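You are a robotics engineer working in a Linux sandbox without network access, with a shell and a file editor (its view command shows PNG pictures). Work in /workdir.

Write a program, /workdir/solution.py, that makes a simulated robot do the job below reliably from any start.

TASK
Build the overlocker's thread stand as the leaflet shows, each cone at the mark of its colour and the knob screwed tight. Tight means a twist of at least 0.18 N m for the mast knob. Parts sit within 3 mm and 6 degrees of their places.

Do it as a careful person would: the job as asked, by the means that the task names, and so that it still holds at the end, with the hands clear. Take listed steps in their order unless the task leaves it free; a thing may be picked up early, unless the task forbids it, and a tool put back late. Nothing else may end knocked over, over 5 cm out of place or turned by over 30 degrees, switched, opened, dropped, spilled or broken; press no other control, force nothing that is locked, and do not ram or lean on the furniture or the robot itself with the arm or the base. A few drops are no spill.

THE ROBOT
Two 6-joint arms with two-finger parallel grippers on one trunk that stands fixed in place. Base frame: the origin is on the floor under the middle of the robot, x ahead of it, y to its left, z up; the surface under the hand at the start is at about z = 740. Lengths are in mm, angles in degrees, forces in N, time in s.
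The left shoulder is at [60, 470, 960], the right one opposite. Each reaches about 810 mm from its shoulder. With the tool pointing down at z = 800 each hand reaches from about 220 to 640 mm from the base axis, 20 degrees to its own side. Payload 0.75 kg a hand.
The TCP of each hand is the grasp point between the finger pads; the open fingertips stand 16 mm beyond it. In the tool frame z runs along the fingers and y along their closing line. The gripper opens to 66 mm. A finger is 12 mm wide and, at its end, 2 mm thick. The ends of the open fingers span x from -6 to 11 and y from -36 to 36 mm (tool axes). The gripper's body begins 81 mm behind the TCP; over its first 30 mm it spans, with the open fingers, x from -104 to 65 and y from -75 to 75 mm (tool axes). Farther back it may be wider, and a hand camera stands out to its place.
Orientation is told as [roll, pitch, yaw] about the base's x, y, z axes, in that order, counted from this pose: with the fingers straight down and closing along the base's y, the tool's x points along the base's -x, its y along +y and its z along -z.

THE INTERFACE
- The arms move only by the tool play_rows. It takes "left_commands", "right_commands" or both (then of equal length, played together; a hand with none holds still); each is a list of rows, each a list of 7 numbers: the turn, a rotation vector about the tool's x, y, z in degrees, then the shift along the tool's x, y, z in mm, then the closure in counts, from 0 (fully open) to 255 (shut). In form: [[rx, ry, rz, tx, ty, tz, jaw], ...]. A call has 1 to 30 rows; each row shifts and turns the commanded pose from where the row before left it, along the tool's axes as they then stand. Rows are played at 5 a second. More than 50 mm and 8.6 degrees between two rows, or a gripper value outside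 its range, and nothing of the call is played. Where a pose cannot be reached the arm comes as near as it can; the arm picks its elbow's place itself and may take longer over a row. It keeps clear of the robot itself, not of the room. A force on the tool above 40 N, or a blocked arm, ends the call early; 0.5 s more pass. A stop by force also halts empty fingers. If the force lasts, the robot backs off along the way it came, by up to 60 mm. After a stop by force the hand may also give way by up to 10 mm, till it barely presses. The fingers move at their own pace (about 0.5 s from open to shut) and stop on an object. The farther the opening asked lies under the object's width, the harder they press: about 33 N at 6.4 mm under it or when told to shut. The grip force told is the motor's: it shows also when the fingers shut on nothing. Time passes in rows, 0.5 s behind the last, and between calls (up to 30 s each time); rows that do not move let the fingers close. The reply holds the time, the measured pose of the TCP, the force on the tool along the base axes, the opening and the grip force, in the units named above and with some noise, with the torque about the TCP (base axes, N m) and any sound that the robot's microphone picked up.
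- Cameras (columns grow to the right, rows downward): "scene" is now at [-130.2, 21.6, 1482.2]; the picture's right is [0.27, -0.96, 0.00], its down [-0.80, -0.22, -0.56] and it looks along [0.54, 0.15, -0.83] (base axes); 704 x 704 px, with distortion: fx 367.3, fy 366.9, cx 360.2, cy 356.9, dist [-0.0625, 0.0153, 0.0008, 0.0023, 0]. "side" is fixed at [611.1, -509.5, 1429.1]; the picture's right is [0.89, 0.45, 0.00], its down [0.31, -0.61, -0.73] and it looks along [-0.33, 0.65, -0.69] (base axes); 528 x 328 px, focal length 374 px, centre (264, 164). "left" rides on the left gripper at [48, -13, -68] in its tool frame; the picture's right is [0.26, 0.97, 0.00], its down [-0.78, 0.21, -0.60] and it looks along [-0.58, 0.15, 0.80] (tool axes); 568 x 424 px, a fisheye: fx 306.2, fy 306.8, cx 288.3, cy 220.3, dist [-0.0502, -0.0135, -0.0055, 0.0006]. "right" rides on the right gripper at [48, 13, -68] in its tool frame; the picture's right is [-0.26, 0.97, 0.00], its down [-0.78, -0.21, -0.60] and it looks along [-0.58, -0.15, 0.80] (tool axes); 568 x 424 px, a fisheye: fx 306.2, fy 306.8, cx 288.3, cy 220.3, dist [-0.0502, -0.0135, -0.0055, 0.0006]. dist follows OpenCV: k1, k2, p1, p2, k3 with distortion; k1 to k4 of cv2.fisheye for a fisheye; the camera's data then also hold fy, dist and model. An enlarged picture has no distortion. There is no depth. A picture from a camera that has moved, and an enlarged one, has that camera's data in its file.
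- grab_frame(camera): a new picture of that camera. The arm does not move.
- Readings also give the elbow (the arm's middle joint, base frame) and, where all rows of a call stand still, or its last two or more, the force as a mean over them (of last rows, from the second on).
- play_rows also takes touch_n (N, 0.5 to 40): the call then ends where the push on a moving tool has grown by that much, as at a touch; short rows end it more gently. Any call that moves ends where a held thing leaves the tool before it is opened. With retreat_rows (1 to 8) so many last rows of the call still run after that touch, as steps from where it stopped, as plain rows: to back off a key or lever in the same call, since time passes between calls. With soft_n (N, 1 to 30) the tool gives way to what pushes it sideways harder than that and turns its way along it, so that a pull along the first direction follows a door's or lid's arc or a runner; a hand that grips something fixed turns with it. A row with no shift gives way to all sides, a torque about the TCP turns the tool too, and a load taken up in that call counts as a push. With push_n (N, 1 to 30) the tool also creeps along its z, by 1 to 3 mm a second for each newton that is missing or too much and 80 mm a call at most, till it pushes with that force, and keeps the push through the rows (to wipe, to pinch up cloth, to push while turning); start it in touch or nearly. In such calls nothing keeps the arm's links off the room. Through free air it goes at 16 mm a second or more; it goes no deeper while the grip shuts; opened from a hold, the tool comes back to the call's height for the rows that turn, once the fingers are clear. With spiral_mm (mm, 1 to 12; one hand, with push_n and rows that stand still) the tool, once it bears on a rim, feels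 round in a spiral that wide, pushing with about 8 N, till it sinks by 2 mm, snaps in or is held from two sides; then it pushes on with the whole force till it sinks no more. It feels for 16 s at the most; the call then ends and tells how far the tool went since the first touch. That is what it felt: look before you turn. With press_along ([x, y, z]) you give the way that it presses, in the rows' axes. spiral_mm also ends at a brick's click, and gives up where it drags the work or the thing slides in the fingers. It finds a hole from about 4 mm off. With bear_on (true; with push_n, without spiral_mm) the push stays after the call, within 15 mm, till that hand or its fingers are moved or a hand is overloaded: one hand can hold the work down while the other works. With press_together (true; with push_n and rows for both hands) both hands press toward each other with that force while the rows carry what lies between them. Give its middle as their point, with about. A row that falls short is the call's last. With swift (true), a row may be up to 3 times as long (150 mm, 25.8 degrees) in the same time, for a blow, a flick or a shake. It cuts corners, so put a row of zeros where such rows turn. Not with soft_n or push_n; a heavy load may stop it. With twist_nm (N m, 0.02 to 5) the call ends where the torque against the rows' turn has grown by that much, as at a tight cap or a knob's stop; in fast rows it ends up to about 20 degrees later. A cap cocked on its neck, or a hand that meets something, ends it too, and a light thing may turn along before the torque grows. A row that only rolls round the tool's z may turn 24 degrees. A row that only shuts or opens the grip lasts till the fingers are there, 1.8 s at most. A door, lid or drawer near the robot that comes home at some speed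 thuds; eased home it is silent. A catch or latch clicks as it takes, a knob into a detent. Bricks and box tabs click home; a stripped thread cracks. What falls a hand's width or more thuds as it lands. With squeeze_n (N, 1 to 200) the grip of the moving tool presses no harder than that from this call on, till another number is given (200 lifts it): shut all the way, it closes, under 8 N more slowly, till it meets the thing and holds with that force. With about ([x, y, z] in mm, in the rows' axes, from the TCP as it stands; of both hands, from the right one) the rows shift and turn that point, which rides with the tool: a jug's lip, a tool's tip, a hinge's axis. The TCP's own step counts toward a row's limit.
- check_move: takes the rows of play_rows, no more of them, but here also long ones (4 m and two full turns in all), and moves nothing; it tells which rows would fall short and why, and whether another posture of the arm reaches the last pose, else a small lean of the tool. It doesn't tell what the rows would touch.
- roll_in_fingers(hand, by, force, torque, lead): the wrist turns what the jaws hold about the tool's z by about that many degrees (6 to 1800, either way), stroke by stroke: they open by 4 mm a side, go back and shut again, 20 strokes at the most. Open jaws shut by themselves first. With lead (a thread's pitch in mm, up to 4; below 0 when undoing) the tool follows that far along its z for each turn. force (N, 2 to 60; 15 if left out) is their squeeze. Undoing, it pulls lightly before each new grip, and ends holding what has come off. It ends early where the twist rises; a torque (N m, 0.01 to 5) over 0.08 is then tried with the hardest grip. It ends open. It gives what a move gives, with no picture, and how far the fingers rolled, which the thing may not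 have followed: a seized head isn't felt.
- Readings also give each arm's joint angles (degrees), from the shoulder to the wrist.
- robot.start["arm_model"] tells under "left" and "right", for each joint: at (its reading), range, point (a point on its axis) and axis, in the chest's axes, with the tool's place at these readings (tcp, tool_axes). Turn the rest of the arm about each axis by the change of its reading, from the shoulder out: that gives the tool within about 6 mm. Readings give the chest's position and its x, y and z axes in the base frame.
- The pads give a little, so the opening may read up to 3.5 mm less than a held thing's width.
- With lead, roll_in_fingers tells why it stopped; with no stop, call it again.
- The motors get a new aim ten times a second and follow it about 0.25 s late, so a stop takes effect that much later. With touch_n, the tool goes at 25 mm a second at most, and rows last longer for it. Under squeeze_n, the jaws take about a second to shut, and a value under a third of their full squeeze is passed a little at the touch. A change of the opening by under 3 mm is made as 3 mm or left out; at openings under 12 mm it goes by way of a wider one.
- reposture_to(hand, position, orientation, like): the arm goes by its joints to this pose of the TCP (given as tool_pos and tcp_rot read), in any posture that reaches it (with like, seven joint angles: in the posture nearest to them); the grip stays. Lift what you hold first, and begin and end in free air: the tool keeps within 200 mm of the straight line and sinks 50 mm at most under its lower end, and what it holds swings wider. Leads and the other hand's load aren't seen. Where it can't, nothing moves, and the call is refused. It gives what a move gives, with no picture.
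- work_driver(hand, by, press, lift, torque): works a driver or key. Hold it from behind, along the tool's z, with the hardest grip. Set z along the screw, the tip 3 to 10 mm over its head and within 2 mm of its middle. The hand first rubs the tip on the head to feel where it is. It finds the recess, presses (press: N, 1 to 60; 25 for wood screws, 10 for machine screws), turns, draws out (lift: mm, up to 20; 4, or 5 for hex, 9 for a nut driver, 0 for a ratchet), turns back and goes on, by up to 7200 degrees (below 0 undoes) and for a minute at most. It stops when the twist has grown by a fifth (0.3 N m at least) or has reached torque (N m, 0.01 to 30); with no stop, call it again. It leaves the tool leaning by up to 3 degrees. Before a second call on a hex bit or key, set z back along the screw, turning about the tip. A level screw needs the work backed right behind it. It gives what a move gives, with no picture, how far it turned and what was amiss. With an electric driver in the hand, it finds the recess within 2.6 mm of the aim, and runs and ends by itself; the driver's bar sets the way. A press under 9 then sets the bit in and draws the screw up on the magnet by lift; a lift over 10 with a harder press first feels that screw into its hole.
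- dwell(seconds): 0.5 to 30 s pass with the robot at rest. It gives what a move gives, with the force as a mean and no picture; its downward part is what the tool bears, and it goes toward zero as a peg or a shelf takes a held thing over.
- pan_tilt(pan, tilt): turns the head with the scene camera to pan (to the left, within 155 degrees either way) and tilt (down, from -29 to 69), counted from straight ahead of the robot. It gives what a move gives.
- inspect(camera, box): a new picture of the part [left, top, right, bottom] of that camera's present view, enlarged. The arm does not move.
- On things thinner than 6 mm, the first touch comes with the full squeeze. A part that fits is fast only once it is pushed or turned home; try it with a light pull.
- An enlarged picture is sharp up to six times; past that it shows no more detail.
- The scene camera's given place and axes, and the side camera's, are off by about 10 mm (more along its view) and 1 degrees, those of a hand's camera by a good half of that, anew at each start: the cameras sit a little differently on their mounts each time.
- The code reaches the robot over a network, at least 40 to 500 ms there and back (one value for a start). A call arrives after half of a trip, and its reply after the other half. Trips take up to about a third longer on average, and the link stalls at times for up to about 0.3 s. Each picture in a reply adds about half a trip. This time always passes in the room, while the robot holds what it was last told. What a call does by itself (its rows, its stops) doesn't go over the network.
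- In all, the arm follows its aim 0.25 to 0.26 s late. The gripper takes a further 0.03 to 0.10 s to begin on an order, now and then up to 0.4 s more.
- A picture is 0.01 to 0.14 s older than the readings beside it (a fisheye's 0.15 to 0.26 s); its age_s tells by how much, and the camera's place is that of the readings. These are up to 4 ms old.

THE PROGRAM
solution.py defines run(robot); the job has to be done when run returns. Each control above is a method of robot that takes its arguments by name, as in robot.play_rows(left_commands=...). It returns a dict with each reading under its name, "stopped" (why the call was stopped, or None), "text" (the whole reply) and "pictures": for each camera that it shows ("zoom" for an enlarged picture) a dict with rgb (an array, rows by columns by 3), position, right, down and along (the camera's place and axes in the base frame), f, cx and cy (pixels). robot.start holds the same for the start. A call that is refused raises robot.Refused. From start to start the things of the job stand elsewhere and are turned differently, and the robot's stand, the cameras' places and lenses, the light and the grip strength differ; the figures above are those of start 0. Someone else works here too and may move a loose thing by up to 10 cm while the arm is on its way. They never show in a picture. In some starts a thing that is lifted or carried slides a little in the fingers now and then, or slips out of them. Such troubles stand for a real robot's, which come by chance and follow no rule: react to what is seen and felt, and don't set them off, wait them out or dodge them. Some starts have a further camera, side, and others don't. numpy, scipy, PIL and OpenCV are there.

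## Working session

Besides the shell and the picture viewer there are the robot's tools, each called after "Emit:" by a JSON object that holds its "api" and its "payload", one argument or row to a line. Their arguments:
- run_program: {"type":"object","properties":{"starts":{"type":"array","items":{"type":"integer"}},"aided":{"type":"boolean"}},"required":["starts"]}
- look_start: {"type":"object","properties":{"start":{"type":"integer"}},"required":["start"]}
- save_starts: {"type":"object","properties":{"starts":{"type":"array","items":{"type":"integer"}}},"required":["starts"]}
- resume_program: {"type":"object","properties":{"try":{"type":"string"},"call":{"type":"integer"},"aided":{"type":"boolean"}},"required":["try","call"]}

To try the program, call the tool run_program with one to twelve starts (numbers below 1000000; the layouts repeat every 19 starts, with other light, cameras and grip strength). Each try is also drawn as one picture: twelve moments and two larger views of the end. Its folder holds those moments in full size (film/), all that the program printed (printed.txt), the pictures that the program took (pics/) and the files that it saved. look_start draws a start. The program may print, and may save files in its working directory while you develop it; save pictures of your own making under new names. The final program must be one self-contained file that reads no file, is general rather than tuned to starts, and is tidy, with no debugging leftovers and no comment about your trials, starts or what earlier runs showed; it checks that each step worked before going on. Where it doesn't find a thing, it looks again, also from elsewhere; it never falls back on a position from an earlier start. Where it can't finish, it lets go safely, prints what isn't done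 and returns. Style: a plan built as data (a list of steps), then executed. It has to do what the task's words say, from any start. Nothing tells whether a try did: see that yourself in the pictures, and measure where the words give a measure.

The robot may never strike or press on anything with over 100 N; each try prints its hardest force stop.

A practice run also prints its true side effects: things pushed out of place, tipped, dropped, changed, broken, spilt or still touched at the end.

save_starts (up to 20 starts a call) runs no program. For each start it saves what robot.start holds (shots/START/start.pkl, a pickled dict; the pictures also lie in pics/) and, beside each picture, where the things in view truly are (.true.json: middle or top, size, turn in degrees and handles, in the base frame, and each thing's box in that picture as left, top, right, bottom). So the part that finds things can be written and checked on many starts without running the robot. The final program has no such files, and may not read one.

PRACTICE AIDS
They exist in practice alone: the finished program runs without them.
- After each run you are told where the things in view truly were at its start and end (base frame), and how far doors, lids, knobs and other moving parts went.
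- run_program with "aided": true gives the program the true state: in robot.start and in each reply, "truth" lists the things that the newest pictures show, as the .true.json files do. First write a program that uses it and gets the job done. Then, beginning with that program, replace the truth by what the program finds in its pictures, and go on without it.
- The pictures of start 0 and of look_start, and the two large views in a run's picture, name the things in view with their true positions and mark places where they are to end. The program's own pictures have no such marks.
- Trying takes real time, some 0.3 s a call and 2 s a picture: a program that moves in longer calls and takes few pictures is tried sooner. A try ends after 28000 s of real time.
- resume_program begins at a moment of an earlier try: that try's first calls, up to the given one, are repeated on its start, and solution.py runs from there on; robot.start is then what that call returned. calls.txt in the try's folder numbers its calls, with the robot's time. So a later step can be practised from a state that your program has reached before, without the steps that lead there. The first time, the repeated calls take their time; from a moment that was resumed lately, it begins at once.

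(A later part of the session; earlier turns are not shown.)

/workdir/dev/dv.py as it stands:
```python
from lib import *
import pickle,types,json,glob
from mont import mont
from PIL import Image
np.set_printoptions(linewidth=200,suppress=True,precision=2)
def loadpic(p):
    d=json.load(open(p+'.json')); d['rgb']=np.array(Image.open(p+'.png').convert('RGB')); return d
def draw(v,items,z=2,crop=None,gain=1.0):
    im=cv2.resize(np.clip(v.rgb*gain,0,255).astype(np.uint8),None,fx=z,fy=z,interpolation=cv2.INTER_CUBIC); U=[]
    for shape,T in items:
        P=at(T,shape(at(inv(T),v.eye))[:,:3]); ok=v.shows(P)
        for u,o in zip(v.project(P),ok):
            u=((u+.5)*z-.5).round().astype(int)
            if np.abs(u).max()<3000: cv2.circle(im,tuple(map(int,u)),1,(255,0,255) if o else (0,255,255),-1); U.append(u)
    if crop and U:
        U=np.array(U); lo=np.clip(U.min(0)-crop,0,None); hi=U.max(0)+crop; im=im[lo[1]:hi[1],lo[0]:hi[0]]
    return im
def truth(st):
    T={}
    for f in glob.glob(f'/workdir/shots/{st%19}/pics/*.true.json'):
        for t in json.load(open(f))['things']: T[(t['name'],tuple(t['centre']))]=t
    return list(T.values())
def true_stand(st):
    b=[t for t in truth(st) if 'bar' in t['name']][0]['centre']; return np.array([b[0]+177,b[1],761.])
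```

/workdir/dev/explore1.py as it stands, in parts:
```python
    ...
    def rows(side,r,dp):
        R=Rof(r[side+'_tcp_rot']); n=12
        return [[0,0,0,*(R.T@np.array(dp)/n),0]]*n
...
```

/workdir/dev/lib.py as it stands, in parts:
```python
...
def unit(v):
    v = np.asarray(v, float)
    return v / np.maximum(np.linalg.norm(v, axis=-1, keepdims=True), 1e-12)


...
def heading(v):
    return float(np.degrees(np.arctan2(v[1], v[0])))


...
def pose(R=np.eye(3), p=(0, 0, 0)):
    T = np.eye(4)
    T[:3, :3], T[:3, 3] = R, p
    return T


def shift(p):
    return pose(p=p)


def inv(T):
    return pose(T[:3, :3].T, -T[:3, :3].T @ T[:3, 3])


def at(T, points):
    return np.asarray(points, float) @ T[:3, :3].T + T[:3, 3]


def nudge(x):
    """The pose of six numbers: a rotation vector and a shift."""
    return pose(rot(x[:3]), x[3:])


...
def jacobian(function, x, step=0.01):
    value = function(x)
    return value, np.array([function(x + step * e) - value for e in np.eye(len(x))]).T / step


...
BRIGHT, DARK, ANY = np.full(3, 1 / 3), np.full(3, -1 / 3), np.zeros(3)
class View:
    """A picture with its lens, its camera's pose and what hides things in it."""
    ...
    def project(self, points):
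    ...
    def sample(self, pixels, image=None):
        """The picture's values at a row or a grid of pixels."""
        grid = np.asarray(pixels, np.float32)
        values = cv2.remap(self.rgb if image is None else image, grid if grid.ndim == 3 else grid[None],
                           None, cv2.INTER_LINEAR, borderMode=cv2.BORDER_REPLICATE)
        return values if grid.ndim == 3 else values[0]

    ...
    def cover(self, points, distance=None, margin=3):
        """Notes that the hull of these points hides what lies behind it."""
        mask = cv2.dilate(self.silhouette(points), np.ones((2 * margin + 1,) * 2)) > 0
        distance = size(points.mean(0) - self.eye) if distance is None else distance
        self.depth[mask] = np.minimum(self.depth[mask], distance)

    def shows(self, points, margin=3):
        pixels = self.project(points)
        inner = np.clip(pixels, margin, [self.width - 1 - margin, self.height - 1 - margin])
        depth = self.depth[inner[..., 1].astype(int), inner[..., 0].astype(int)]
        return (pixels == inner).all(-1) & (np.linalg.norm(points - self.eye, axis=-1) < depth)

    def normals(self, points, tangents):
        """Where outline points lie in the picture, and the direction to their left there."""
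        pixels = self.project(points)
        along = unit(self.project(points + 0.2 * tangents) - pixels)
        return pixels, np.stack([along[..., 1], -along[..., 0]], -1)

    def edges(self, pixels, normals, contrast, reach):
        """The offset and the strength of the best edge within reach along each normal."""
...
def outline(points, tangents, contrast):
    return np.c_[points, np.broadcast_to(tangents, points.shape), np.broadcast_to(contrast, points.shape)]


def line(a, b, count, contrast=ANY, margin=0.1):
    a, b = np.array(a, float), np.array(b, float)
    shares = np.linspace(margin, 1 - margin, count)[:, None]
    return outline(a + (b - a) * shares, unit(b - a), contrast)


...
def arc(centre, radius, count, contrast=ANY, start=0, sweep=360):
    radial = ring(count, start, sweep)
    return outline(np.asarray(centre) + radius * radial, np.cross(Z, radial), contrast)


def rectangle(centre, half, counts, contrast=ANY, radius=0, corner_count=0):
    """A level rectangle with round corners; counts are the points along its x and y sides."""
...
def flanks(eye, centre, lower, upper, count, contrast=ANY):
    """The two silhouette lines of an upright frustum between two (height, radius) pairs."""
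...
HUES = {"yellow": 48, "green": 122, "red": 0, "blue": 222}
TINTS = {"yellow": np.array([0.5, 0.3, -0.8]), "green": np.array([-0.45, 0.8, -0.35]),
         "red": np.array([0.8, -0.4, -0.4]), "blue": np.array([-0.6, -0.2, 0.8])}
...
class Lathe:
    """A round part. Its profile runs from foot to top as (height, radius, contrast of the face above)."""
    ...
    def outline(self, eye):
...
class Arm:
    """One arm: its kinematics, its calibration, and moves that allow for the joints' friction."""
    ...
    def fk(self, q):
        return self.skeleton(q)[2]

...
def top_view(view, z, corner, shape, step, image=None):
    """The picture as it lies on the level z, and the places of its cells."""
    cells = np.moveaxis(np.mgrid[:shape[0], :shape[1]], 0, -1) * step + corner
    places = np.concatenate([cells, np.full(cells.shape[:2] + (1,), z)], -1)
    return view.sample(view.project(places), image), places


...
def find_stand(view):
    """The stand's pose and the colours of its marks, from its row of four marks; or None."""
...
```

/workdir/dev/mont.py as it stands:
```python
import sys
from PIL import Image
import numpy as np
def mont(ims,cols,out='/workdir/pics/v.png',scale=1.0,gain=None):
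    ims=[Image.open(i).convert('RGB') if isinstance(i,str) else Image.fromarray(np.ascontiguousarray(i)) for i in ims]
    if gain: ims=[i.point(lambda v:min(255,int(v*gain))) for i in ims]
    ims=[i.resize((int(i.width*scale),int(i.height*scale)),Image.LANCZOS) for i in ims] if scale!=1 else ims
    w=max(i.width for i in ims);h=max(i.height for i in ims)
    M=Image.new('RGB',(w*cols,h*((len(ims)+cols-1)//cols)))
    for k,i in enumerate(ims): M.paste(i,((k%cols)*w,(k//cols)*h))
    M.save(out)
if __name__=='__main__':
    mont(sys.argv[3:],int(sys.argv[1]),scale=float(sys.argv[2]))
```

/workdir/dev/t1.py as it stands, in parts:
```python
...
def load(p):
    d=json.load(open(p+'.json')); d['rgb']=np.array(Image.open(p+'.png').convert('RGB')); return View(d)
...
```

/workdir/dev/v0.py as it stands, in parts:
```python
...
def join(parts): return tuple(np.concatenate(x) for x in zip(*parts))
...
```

View /workdir/pics/v.png

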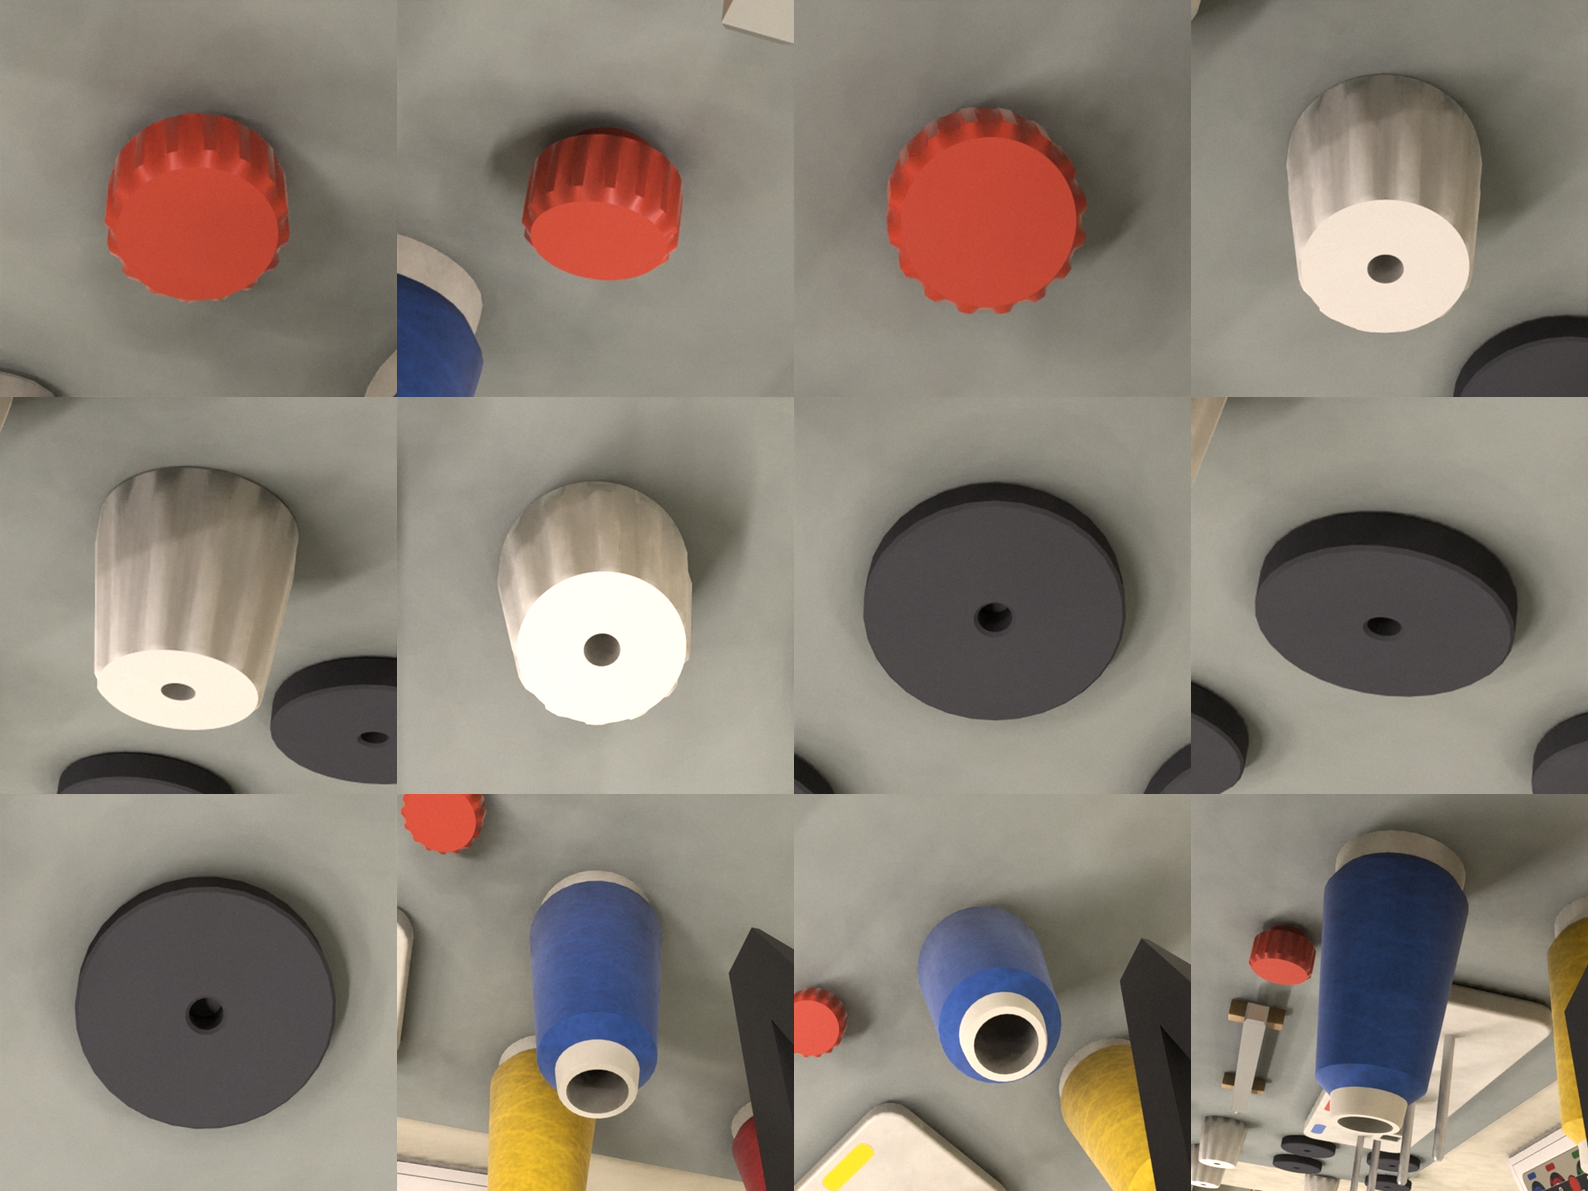

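View /workdir/pics/w.png

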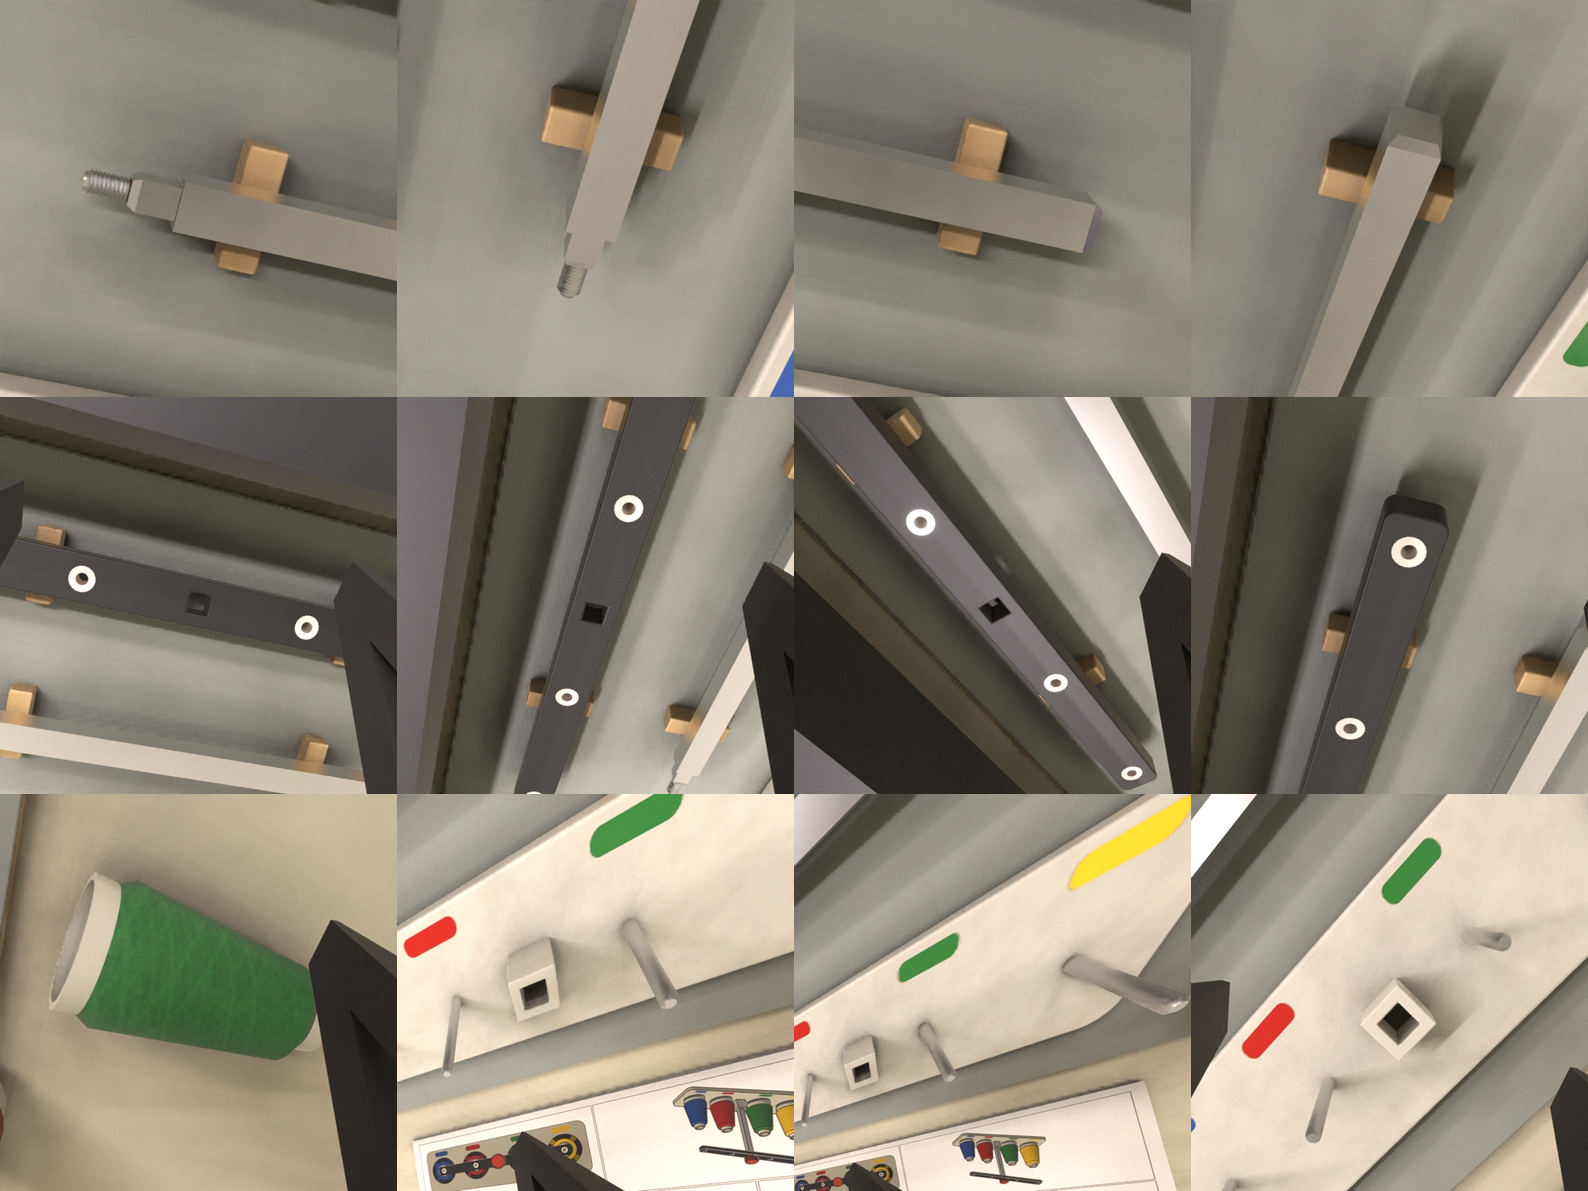

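```bash
cd /workdir/dev; cat > geo.py <<'E'
from dv import *
D=pickle.load(open('../runs/005_start0/log.pkl','rb'))
rb=types.SimpleNamespace(start=D['start']); L=Arm(rb,'left'); L.offsets=D['offsets']; L.mount=D['mount']
def V(l):
    v=View(l[2]); q=l[1]; v.T=L.fk(q+L.offsets)@L.mount@inv(L.fk(q)@L.told_mount)@v.told
    tool=L.fk(q+L.offsets)
    for s in (1,-1): v.cover(at(tool,np.array([[9,33,16],[-2,33,16],[9,36,16],[-2,36,16],[16,49,-14],[-37,33,-81],[20,75,-81],[-37,75,-81],[20,33,-81]])*[1,s,1]),1,8)
    return v
def adjust(groups,shape,g,K,T0,sig=(0.15,0.5),free=(1e-3,)*6,reaches=(10,6,4,3,3),verbose=True):
    """groups: lists of views sharing one camera pose error; T0: the thing's pose"""
    n=len(groups); k=len(K); x=np.zeros(k+6+6*n); g0=dict(g)
    pri=np.r_[np.full(k,1/25.),1/np.square(free),np.tile(1/np.square(np.repeat(sig,3)),n)]
    def Tof(x,j): 
        P=groups[j][0].T; return P@nudge(x[k+6+6*j:k+12+6*j])@inv(P)@shift(T0[:3,3])@nudge(x[k:k+6])@pose(T0[:3,:3])
    def gof(x): return dict(g0,**{a:g0[a]+d for a,d in zip(K,x)})
    for reach in reaches:
        H=np.diag(pri); b=pri*x; allr=[]
        for j,views in enumerate(groups):
            for v in views:
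                T=Tof(x,j); eye=at(inv(T),v.eye); rows=shape(eye,gof(x)); ok=v.shows(at(T,rows[:,:3]))
                if ok.sum()<3: continue
                px,nr=v.normals(at(T,rows[ok,:3]),rows[ok,3:6]@T[:3,:3].T); r=reach if v.f[0]>400 else max(2,reach/2.5)
                off,st=v.edges(px,nr,rows[ok,6:],r); w=np.clip((st-0.7)/4,0,1); tg=px+nr*off[:,None]
                ix=np.r_[:k+6,k+6+6*j:k+12+6*j]
                def res(y):
                    z=x.copy(); z[ix]=y; R=shape(eye,gof(z))
                    if len(R)!=len(rows): R=rows
                    return ((v.project(at(Tof(z,j),R[ok,:3]))-tg)*nr).sum(1)
                m,J=jacobian(res,x[ix],0.002); sc=max(.6,r/4); w=w/(1+(m/sc)**2)/(2*sc)**2
                H[np.ix_(ix,ix)]+=J.T@(J*w[:,None]); b[ix]+=J.T@(w*m); allr.append(np.abs(m[st>1.5]))
        x=x-np.linalg.solve(H,b)
    sd=np.sqrt(np.diag(np.linalg.inv(H)))
    if verbose: print(' '.join(f'{a}={gof(x)[a]:.2f}±{s:.2f}' for a,s in zip(K,sd)),'pose',x[k:k+6],'med',np.median(np.concatenate(allr)).round(2))
    return gof(x),[Tof(x,j) for j in range(n)],x[k+6:].reshape(n,6)
E
cat > t9.py <<'E'
from geo import *
groups=[]
for l in D['log']:
    if l[0]=='stand': groups.append([V(l)])
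    if l[0]=='standzoom': groups[-1].append(V(l))
cols=list(HUES)
def shape(eye,g):
    P=[rectangle(g['st']*Z,(g['si'],)*2,(5,5),DARK),rectangle(g['st']*Z,(g['so'],)*2,(5,5),BRIGHT)]
    ys=(g['y2'],g['y1'],-g['y1'],-g['y2'])
    for y,c in zip(ys,cols):
        P.append(rectangle(np.array([g['mx'],y,0]),(g['mw'],g['ml']),(0,6),TINTS[c]+DARK,g['mw'],3))
        P.append(flanks(eye,y*Y,(10,g['sr']),(64,g['sr']),8))
        h=heading(eye-y*Y); P.append(arc(y*Y+g['tz']*Z,g['tr'],6,ANY,h+120,120))
    for rim in (rectangle(g['bz']*Z,(g['bx'],g['by']),(8,30),BRIGHT,14.2,3),rectangle(np.array([g['ox'],0,g['oz']]),(g['ow'],g['ol']),(12,24),np.array([-.7,-.3,0]))):
        inward=np.cross(Z,rim[:,3:6]); P.append(rim[(unit(eye-rim[:,:3])*inward).sum(1)>-0.03])
    return np.vstack(P)
g=dict(st=30,si=6.4,so=11.4,y1=48,y2=123,mx=-36.7,mw=4.7,ml=15.35,sr=2.9,tz=70,tr=2.3,bz=0,bx=46.6,by=161.2,ox=-65,oz=-13,ow=160,ol=390)
g,Ts,xs=adjust(groups,shape,g,[k for k in g],D['stand'],free=(.01,.01,1,5,5,5),reaches=(10,8,6,4,3,3,3))
print(xs)
ims=[]
for j,k in ((3,1),(3,2),(4,1),(1,2)):
    v=groups[j][k]; ims.append(draw(v,[(lambda e:shape(e,g),Ts[j])],z=1.4,gain=1.2))
mont(ims,2)
E
python3 t9.py
```

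```text
st=29.11±0.23 si=6.43±0.04 so=11.33±0.06 y1=47.90±0.22 y2=122.78±0.55 mx=-36.94±0.17 mw=4.81±0.03 ml=15.96±0.09 sr=2.95±0.03 tz=68.05±0.41 tr=2.69±0.11 bz=-1.41±0.26 bx=46.76±0.22 by=161.44±0.76 ox=-66.11±0.57 oz=-15.40±0.68 ow=162.32±0.98 ol=389.99±2.37 pose [-0.   -0.   -0.   -0.39 -0.07  1.  ] med 0.22
[[-0.08  0.01 -0.02 -0.15 -0.07  0.24]
 [-0.09 -0.06 -0.03  0.22  0.25  0.23]
 [-0.17  0.06  0.08  0.16 -0.02 -0.05]
 [-0.11 -0.03  0.05 -0.42  0.07 -0.31]
 [-0.14 -0.07 -0.06  0.08  0.19  0.24]
 [-0.03  0.15  0.14 -0.02  0.08 -0.11]]
```

View /workdir/pics/v.png

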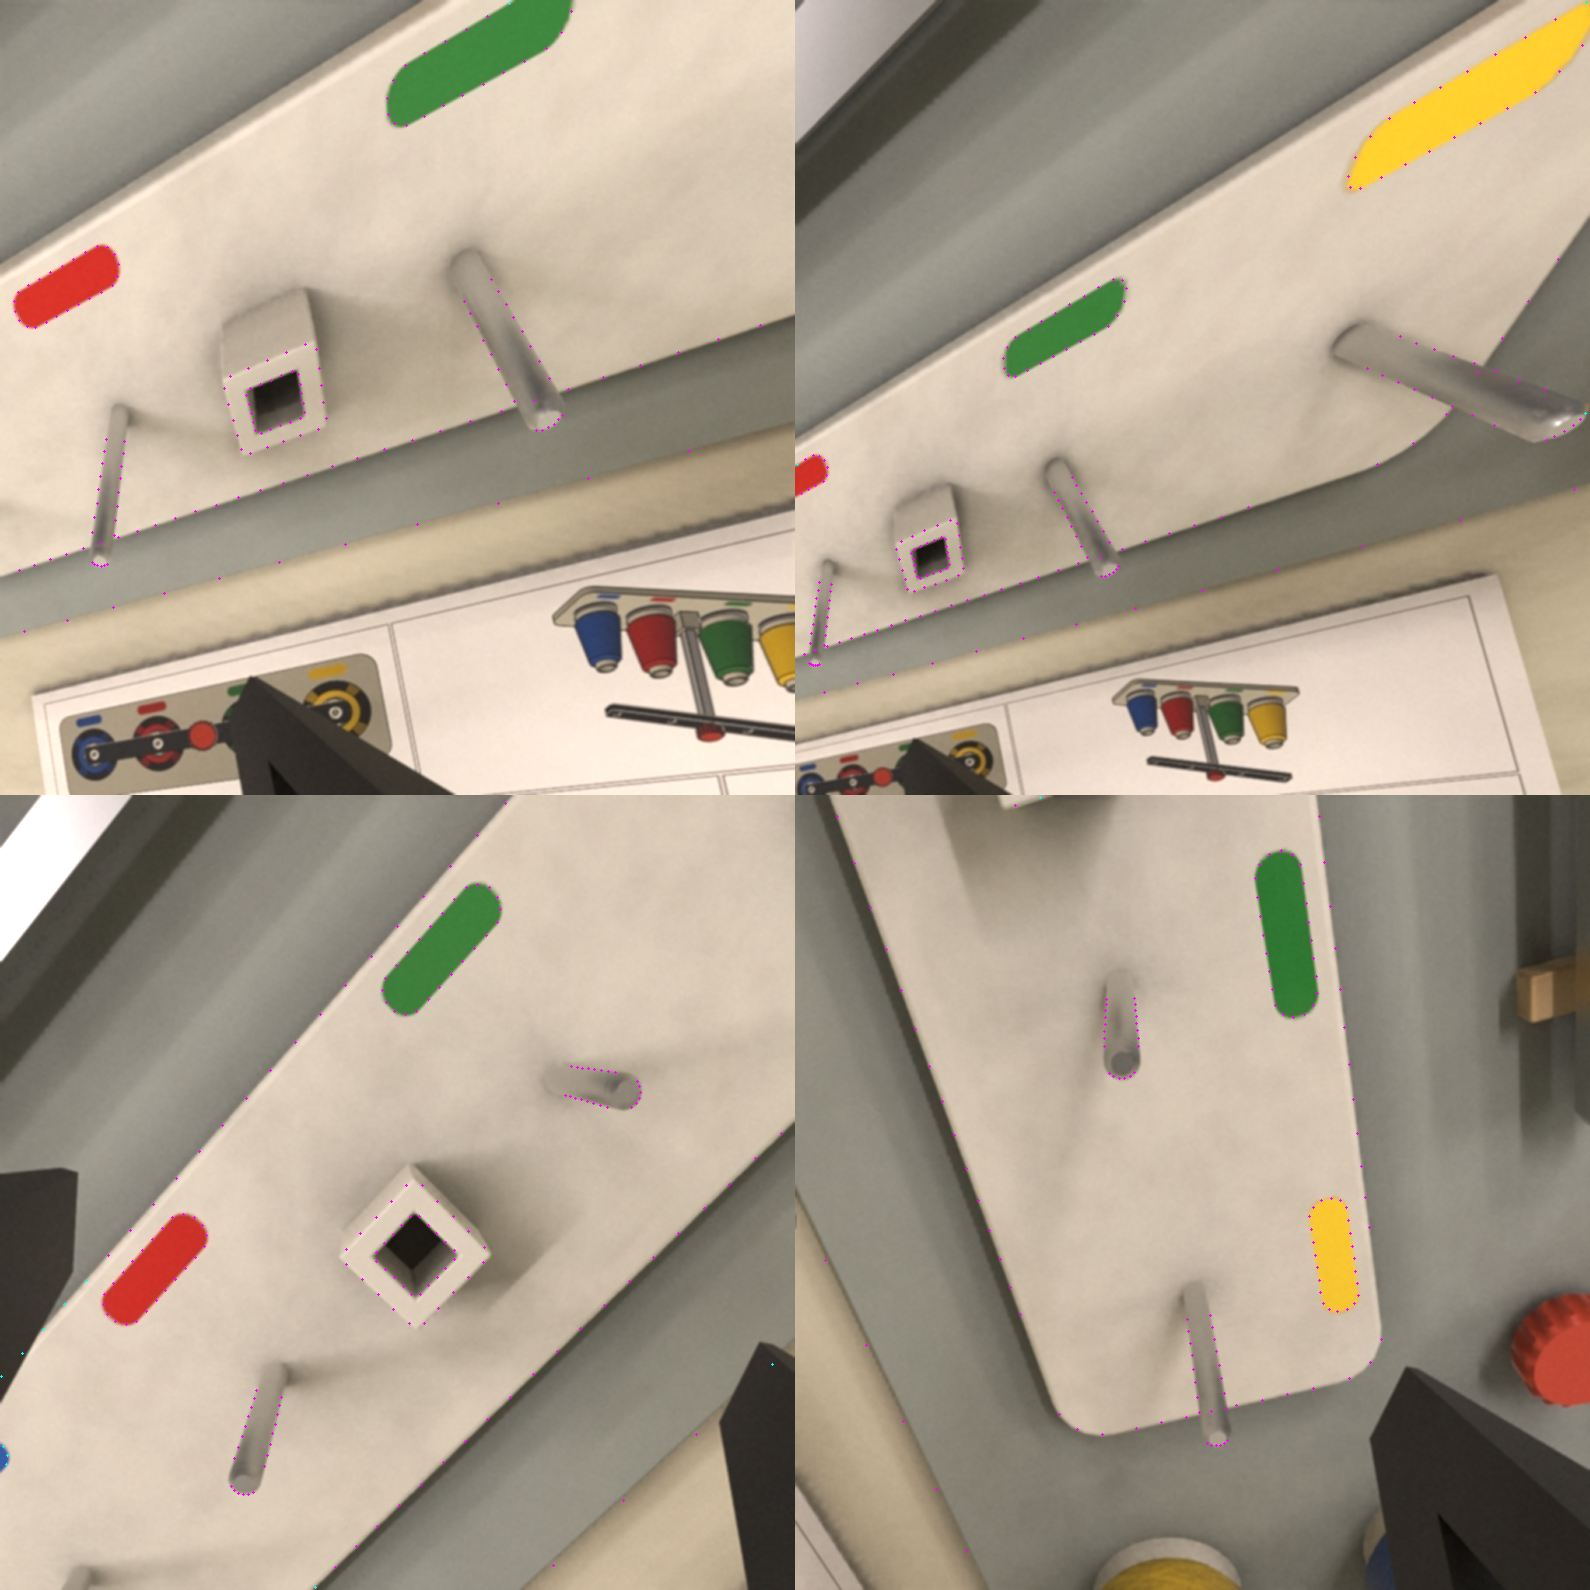

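```bash
cd /workdir/dev; cat > t9.py <<'E'
from geo import *
off=D['stand'][:3,3]-[407,205,763]; print(off)
def G(n): return [[V(l)] for l in D['log'] if l[0]==n],[l[3] for l in D['log'] if l[0]==n][0]
ims=[]
def go(n,mk,g,K,T0=None,**k):
    gr,t=G(n); T0=shift(np.array([*t['centre'][:2],749])+off) if T0 is None else T0
    sh=lambda e,g: mk(g).outline(e)
    g,Ts,xs=adjust(gr,sh,g,K,T0,free=(.01,.01,.01,3,3,.3),sig=(.12,.4),reaches=(24,16,10,8,6,4,3,3),**k)
    for j in range(len(gr)): ims.append(draw(gr[j][0],[(lambda e:sh(e,g),Ts[j])],z=1,gain=1.2,crop=15))
go('pad',lambda g:Lathe(DARK,[(0,26,DARK),(1,g['r'],DARK),(g['h']-1,g['r'],DARK),(g['h'],g['r']-1,DARK)],[(3.5,DARK),(g['b'],DARK)]),dict(r=27,h=9,b=3.5),['r','h','b'])
go('insert',lambda g:Lathe(ANY,[(0,g['r'],ANY),(g['h'],g['t'],BRIGHT)],[(3.5,DARK),(g['b'],DARK)]),dict(r=21,h=40,t=17,b=3.6),['r','h','t','b'])
R=TINTS['red']
go('knob',lambda g:Lathe(R,[(0,9,R),(g['z0'],9.01,R),(g['z0']+.1,g['r'],R),(g['z1'],g['r'],R),(20,g['t'],R)],[(3,DARK),(0,ANY)]),dict(r=14.6,z0=6,z1=18,t=13),['r','z0','z1'])
B=TINTS['blue']
go('blue',lambda g:Lathe(ANY,[(0,g['r0'],ANY),(g['z1'],g['r1'],B),(g['z2'],g['r2'],B),(g['z3'],g['r3'],B),(g['z4'],g['r4'],ANY),(g['h'],g['r5'],BRIGHT)],[(22,DARK),(g['b'],DARK)]),
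 dict(r0=26.5,z1=10,r1=25.5,z2=16,r2=28.5,z3=92,r3=19.5,z4=97,r4=13.5,h=105,r5=12.5,b=9.5),['r0','z1','r1','z2','r2','z3','r3','z4','r4','h','r5','b'])
mont(ims,4,scale=0.9)
E
python3 t9.py
```

```text
[0.48 1.32 0.76]
r=27.05±0.07 h=9.31±0.17 b=3.42±0.07 pose [-0.   -0.    0.    0.32 -1.98  0.07] med 0.43
r=21.51±0.08 h=40.02±0.14 t=16.54±0.05 b=3.56±0.05 pose [-0.   -0.    0.    0.15 -2.74  0.11] med 0.7
r=14.61±0.09 z0=5.97±0.15 z1=17.78±0.37 pose [ 0.    0.   -0.   -0.34 -1.42  0.11] med 0.46
r0=26.05±0.19 z1=10.26±0.38 r1=26.40±0.30 z2=15.54±0.62 r2=28.49±0.08 z3=90.38±0.40 r3=19.96±0.11 z4=96.05±0.26 r4=13.71±0.08 h=105.32±0.25 r5=12.07±0.06 b=9.70±0.06 pose [ 0.   -0.   -0.   -1.57 -0.06 -0.18] med 0.17
```

View /workdir/pics/v.png

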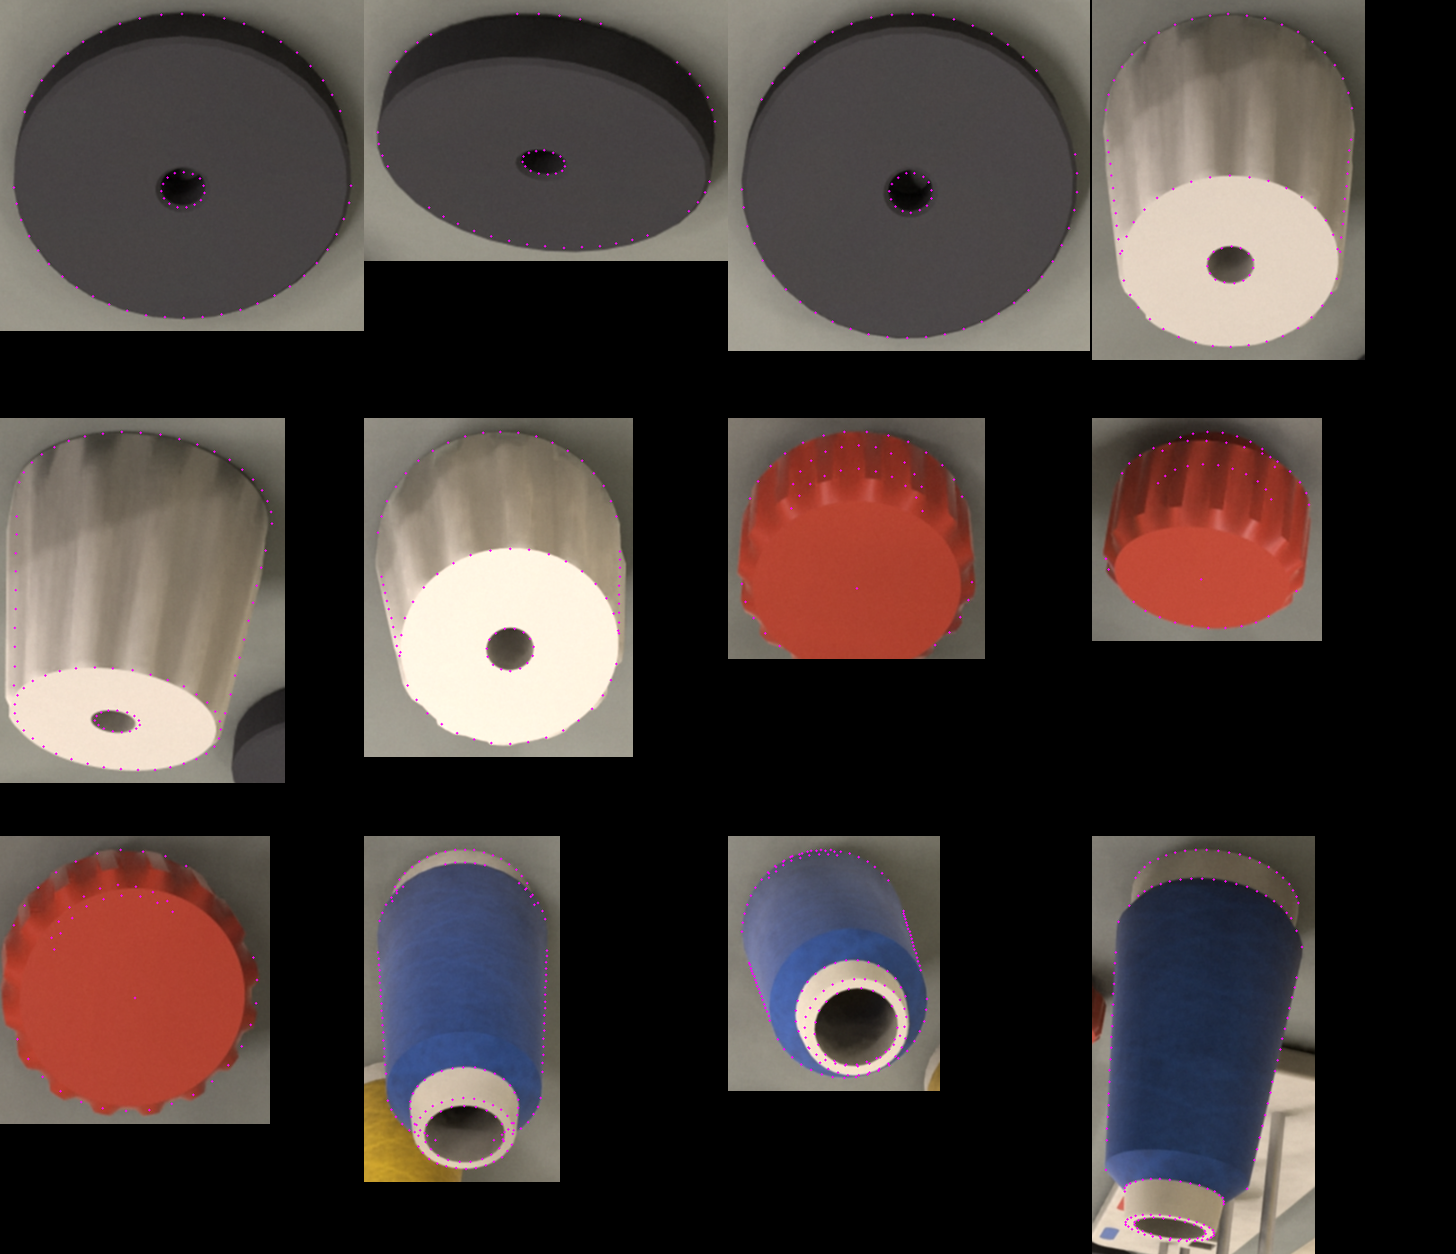

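```bash
cd /workdir/dev; cat > t9.py <<'E'
from geo import *
off=D['stand'][:3,3]-[407,205,763]
def ortho(v,z,c,half,step):
    pic,_=top_view(v,z,np.array(c)-half,(int(2*half[0]/step),int(2*half[1]/step)),step); pic=np.clip((pic-60)*2.2,0,255).astype(np.uint8).copy()
    for k in range(0,pic.shape[1],int(5/step)): pic[:8 if k%int(10/step) else 16,k]=(255,0,0)
    for k in range(0,pic.shape[0],int(5/step)): pic[k,:8 if k%int(10/step) else 16]=(255,0,0)
    return pic
M=[V(l) for l in D['log'] if l[0]=='mast']; B=[V(l) for l in D['log'] if l[0]=='bar']
h=np.array([15,25.])
ims=[ortho(M[0],z+off[2],(297.5,115),h,0.1) for z in (771,769.5,765)]+[ortho(M[2],771+off[2],(307,295),h,0.1),ortho(M[3],771+off[2],(307,295),h,0.1),ortho(M[1],769.5+off[2],(297.5,115),h,0.1)]
ims+=[ortho(B[0],771+off[2],(230.5,206),h,0.1),ortho(B[1],771+off[2],(230.5,206),h,0.1),ortho(B[3],771+off[2],(230.5,326),h,0.1)]
mont(ims,3)
ims=[]
for l in D['log']:
    if l[0]=='grip':
        v=View(l[2]); hv=View(D['start']['pictures']['scene']); s=find_stand(hv)[0]
        corr=D['stand']@inv(s); v.T=corr@v.told; T=L.fk(l[1]+L.offsets); w=l[3][0]/2
        print(at(inv(T),v.eye).round(),w)
        im=np.clip(v.rgb*2.2,0,255).astype(np.uint8).copy()
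        e=unit(at(inv(T),v.eye)); side=np.abs(e[1])>abs(e[0])
        for a in range(-120,121,20):
            for z in range(-200,21,20):
                p=at(T,[a,0,z] if side else [0,a,z]); cv2.circle(im,tuple(map(int,v.project(p).round())),2,(255,0,0) if a and z else (0,255,0),-1)
        ims.append(im)
mont(ims,3,out='/workdir/pics/w.png',scale=0.75)
E
python3 t9.py
```

```text
[678. -17. -40.] 32.95
[ -15. -678.  -40.] 32.95
[-622. -273.  -40.] 10.2
```

View /workdir/pics/v.png

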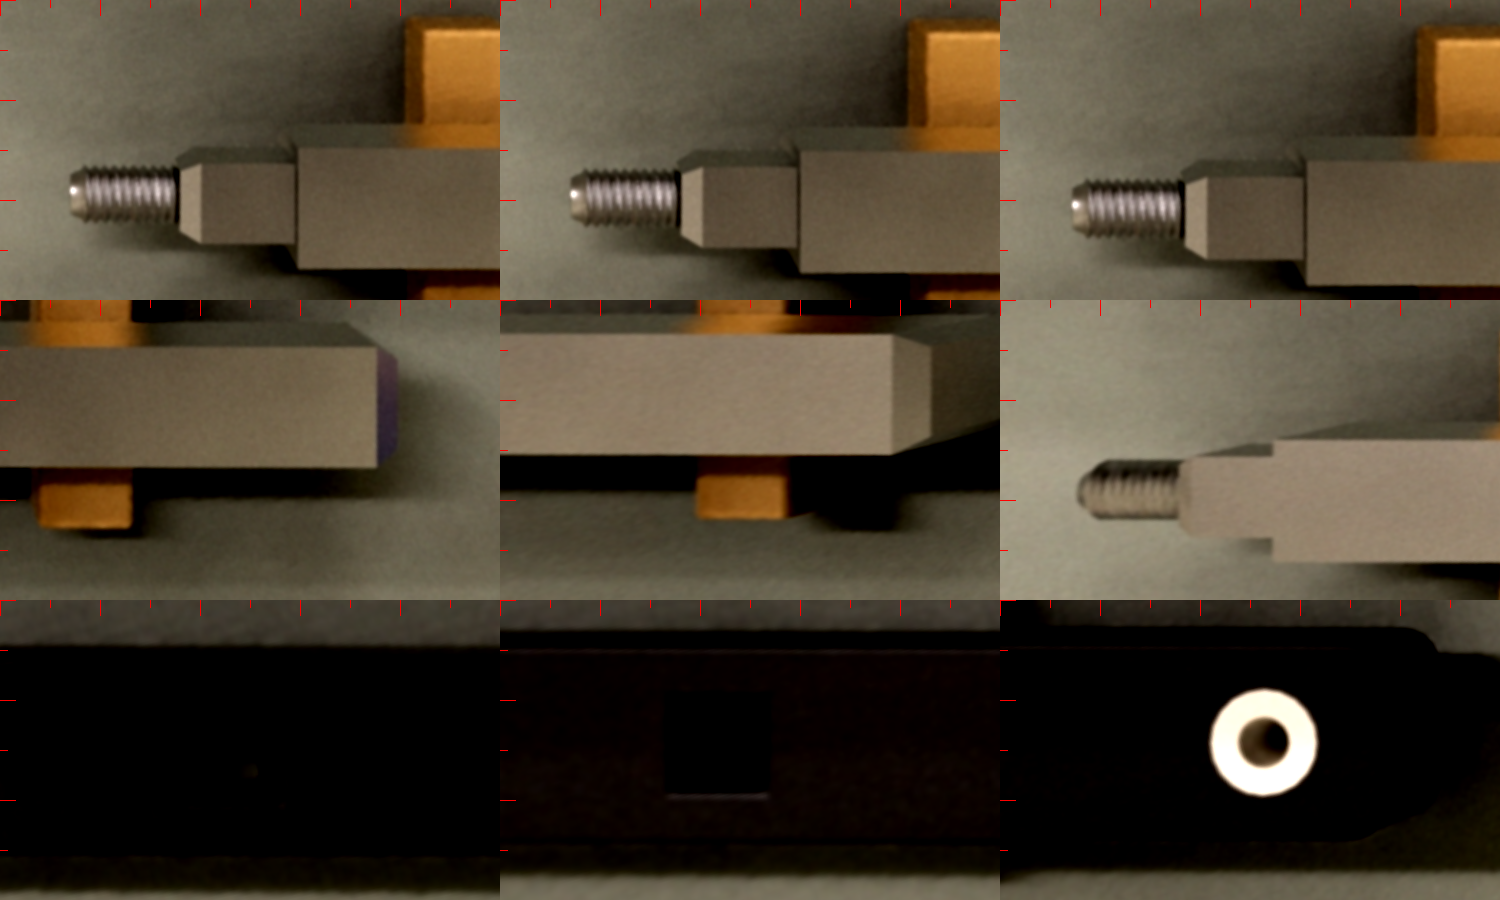

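View /workdir/pics/w.png

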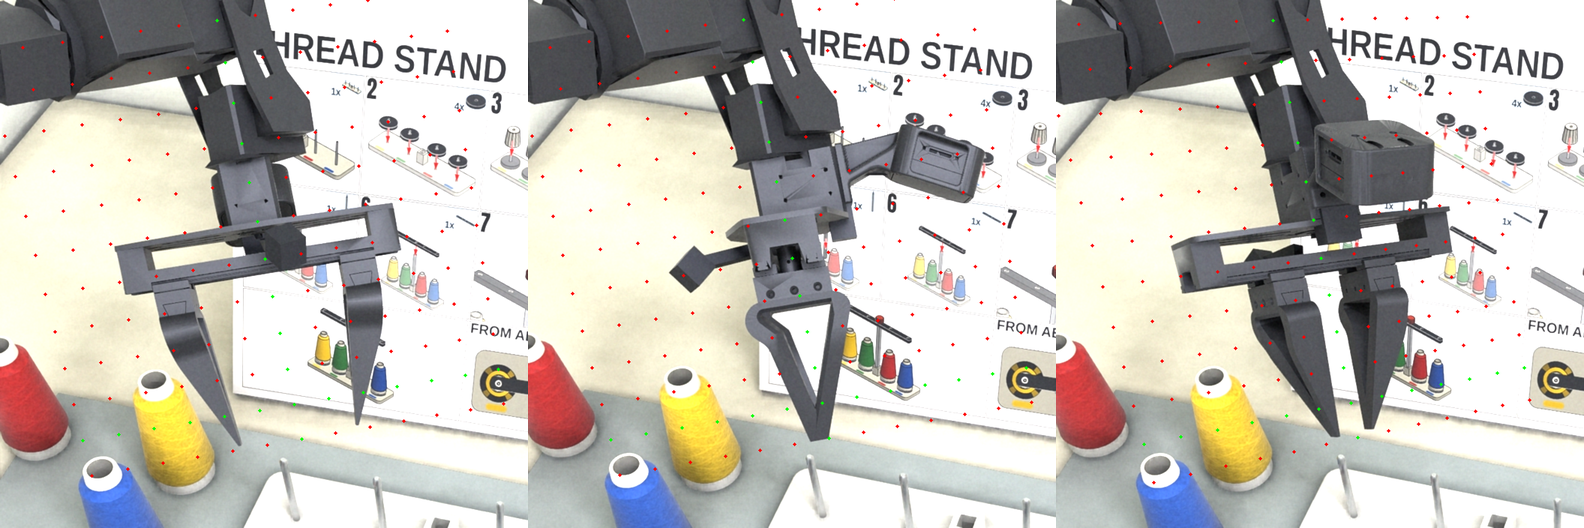

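```bash
cd /workdir/dev; cat > t9.py <<'E'
from geo import *
ims=[]
hv=View(D['start']['pictures']['scene']); s=find_stand(hv)[0]; corr=D['stand']@inv(s)
for l,(side,o) in zip([l for l in D['log'] if l[0]=='grip'][:2],((0,5),(1,-38))):
    v=View(l[2]); v.T=corr@v.told; T=L.fk(l[1]+L.offsets)
    zz,aa=np.mgrid[-220:30:1/3,-130:110:1/3]
    P=np.stack([aa,aa*0+o*np.clip((zz+90)/30,0,1),zz] if side else [aa*0+o,aa,zz],-1)
    im=np.clip(v.sample(v.project(at(T,P)))*2.2,0,255).astype(np.uint8).copy()
    for a in range(-120,110,20): cv2.line(im,((a+130)*3,0),((a+130)*3,750),(255,0,0) if a else (0,255,0),1); cv2.putText(im,str(a),((a+130)*3+2,745),0,.4,(0,0,255))
    for z in range(-220,30,20): cv2.line(im,(0,(z+220)*3),(720,(z+220)*3),(255,0,0) if z else (0,255,0),1); cv2.putText(im,str(z),(0,(z+220)*3-2),0,.4,(0,0,255))
    ims.append(im)
mont(ims,2)
E
python3 t9.py
```

```text
(no output)
```

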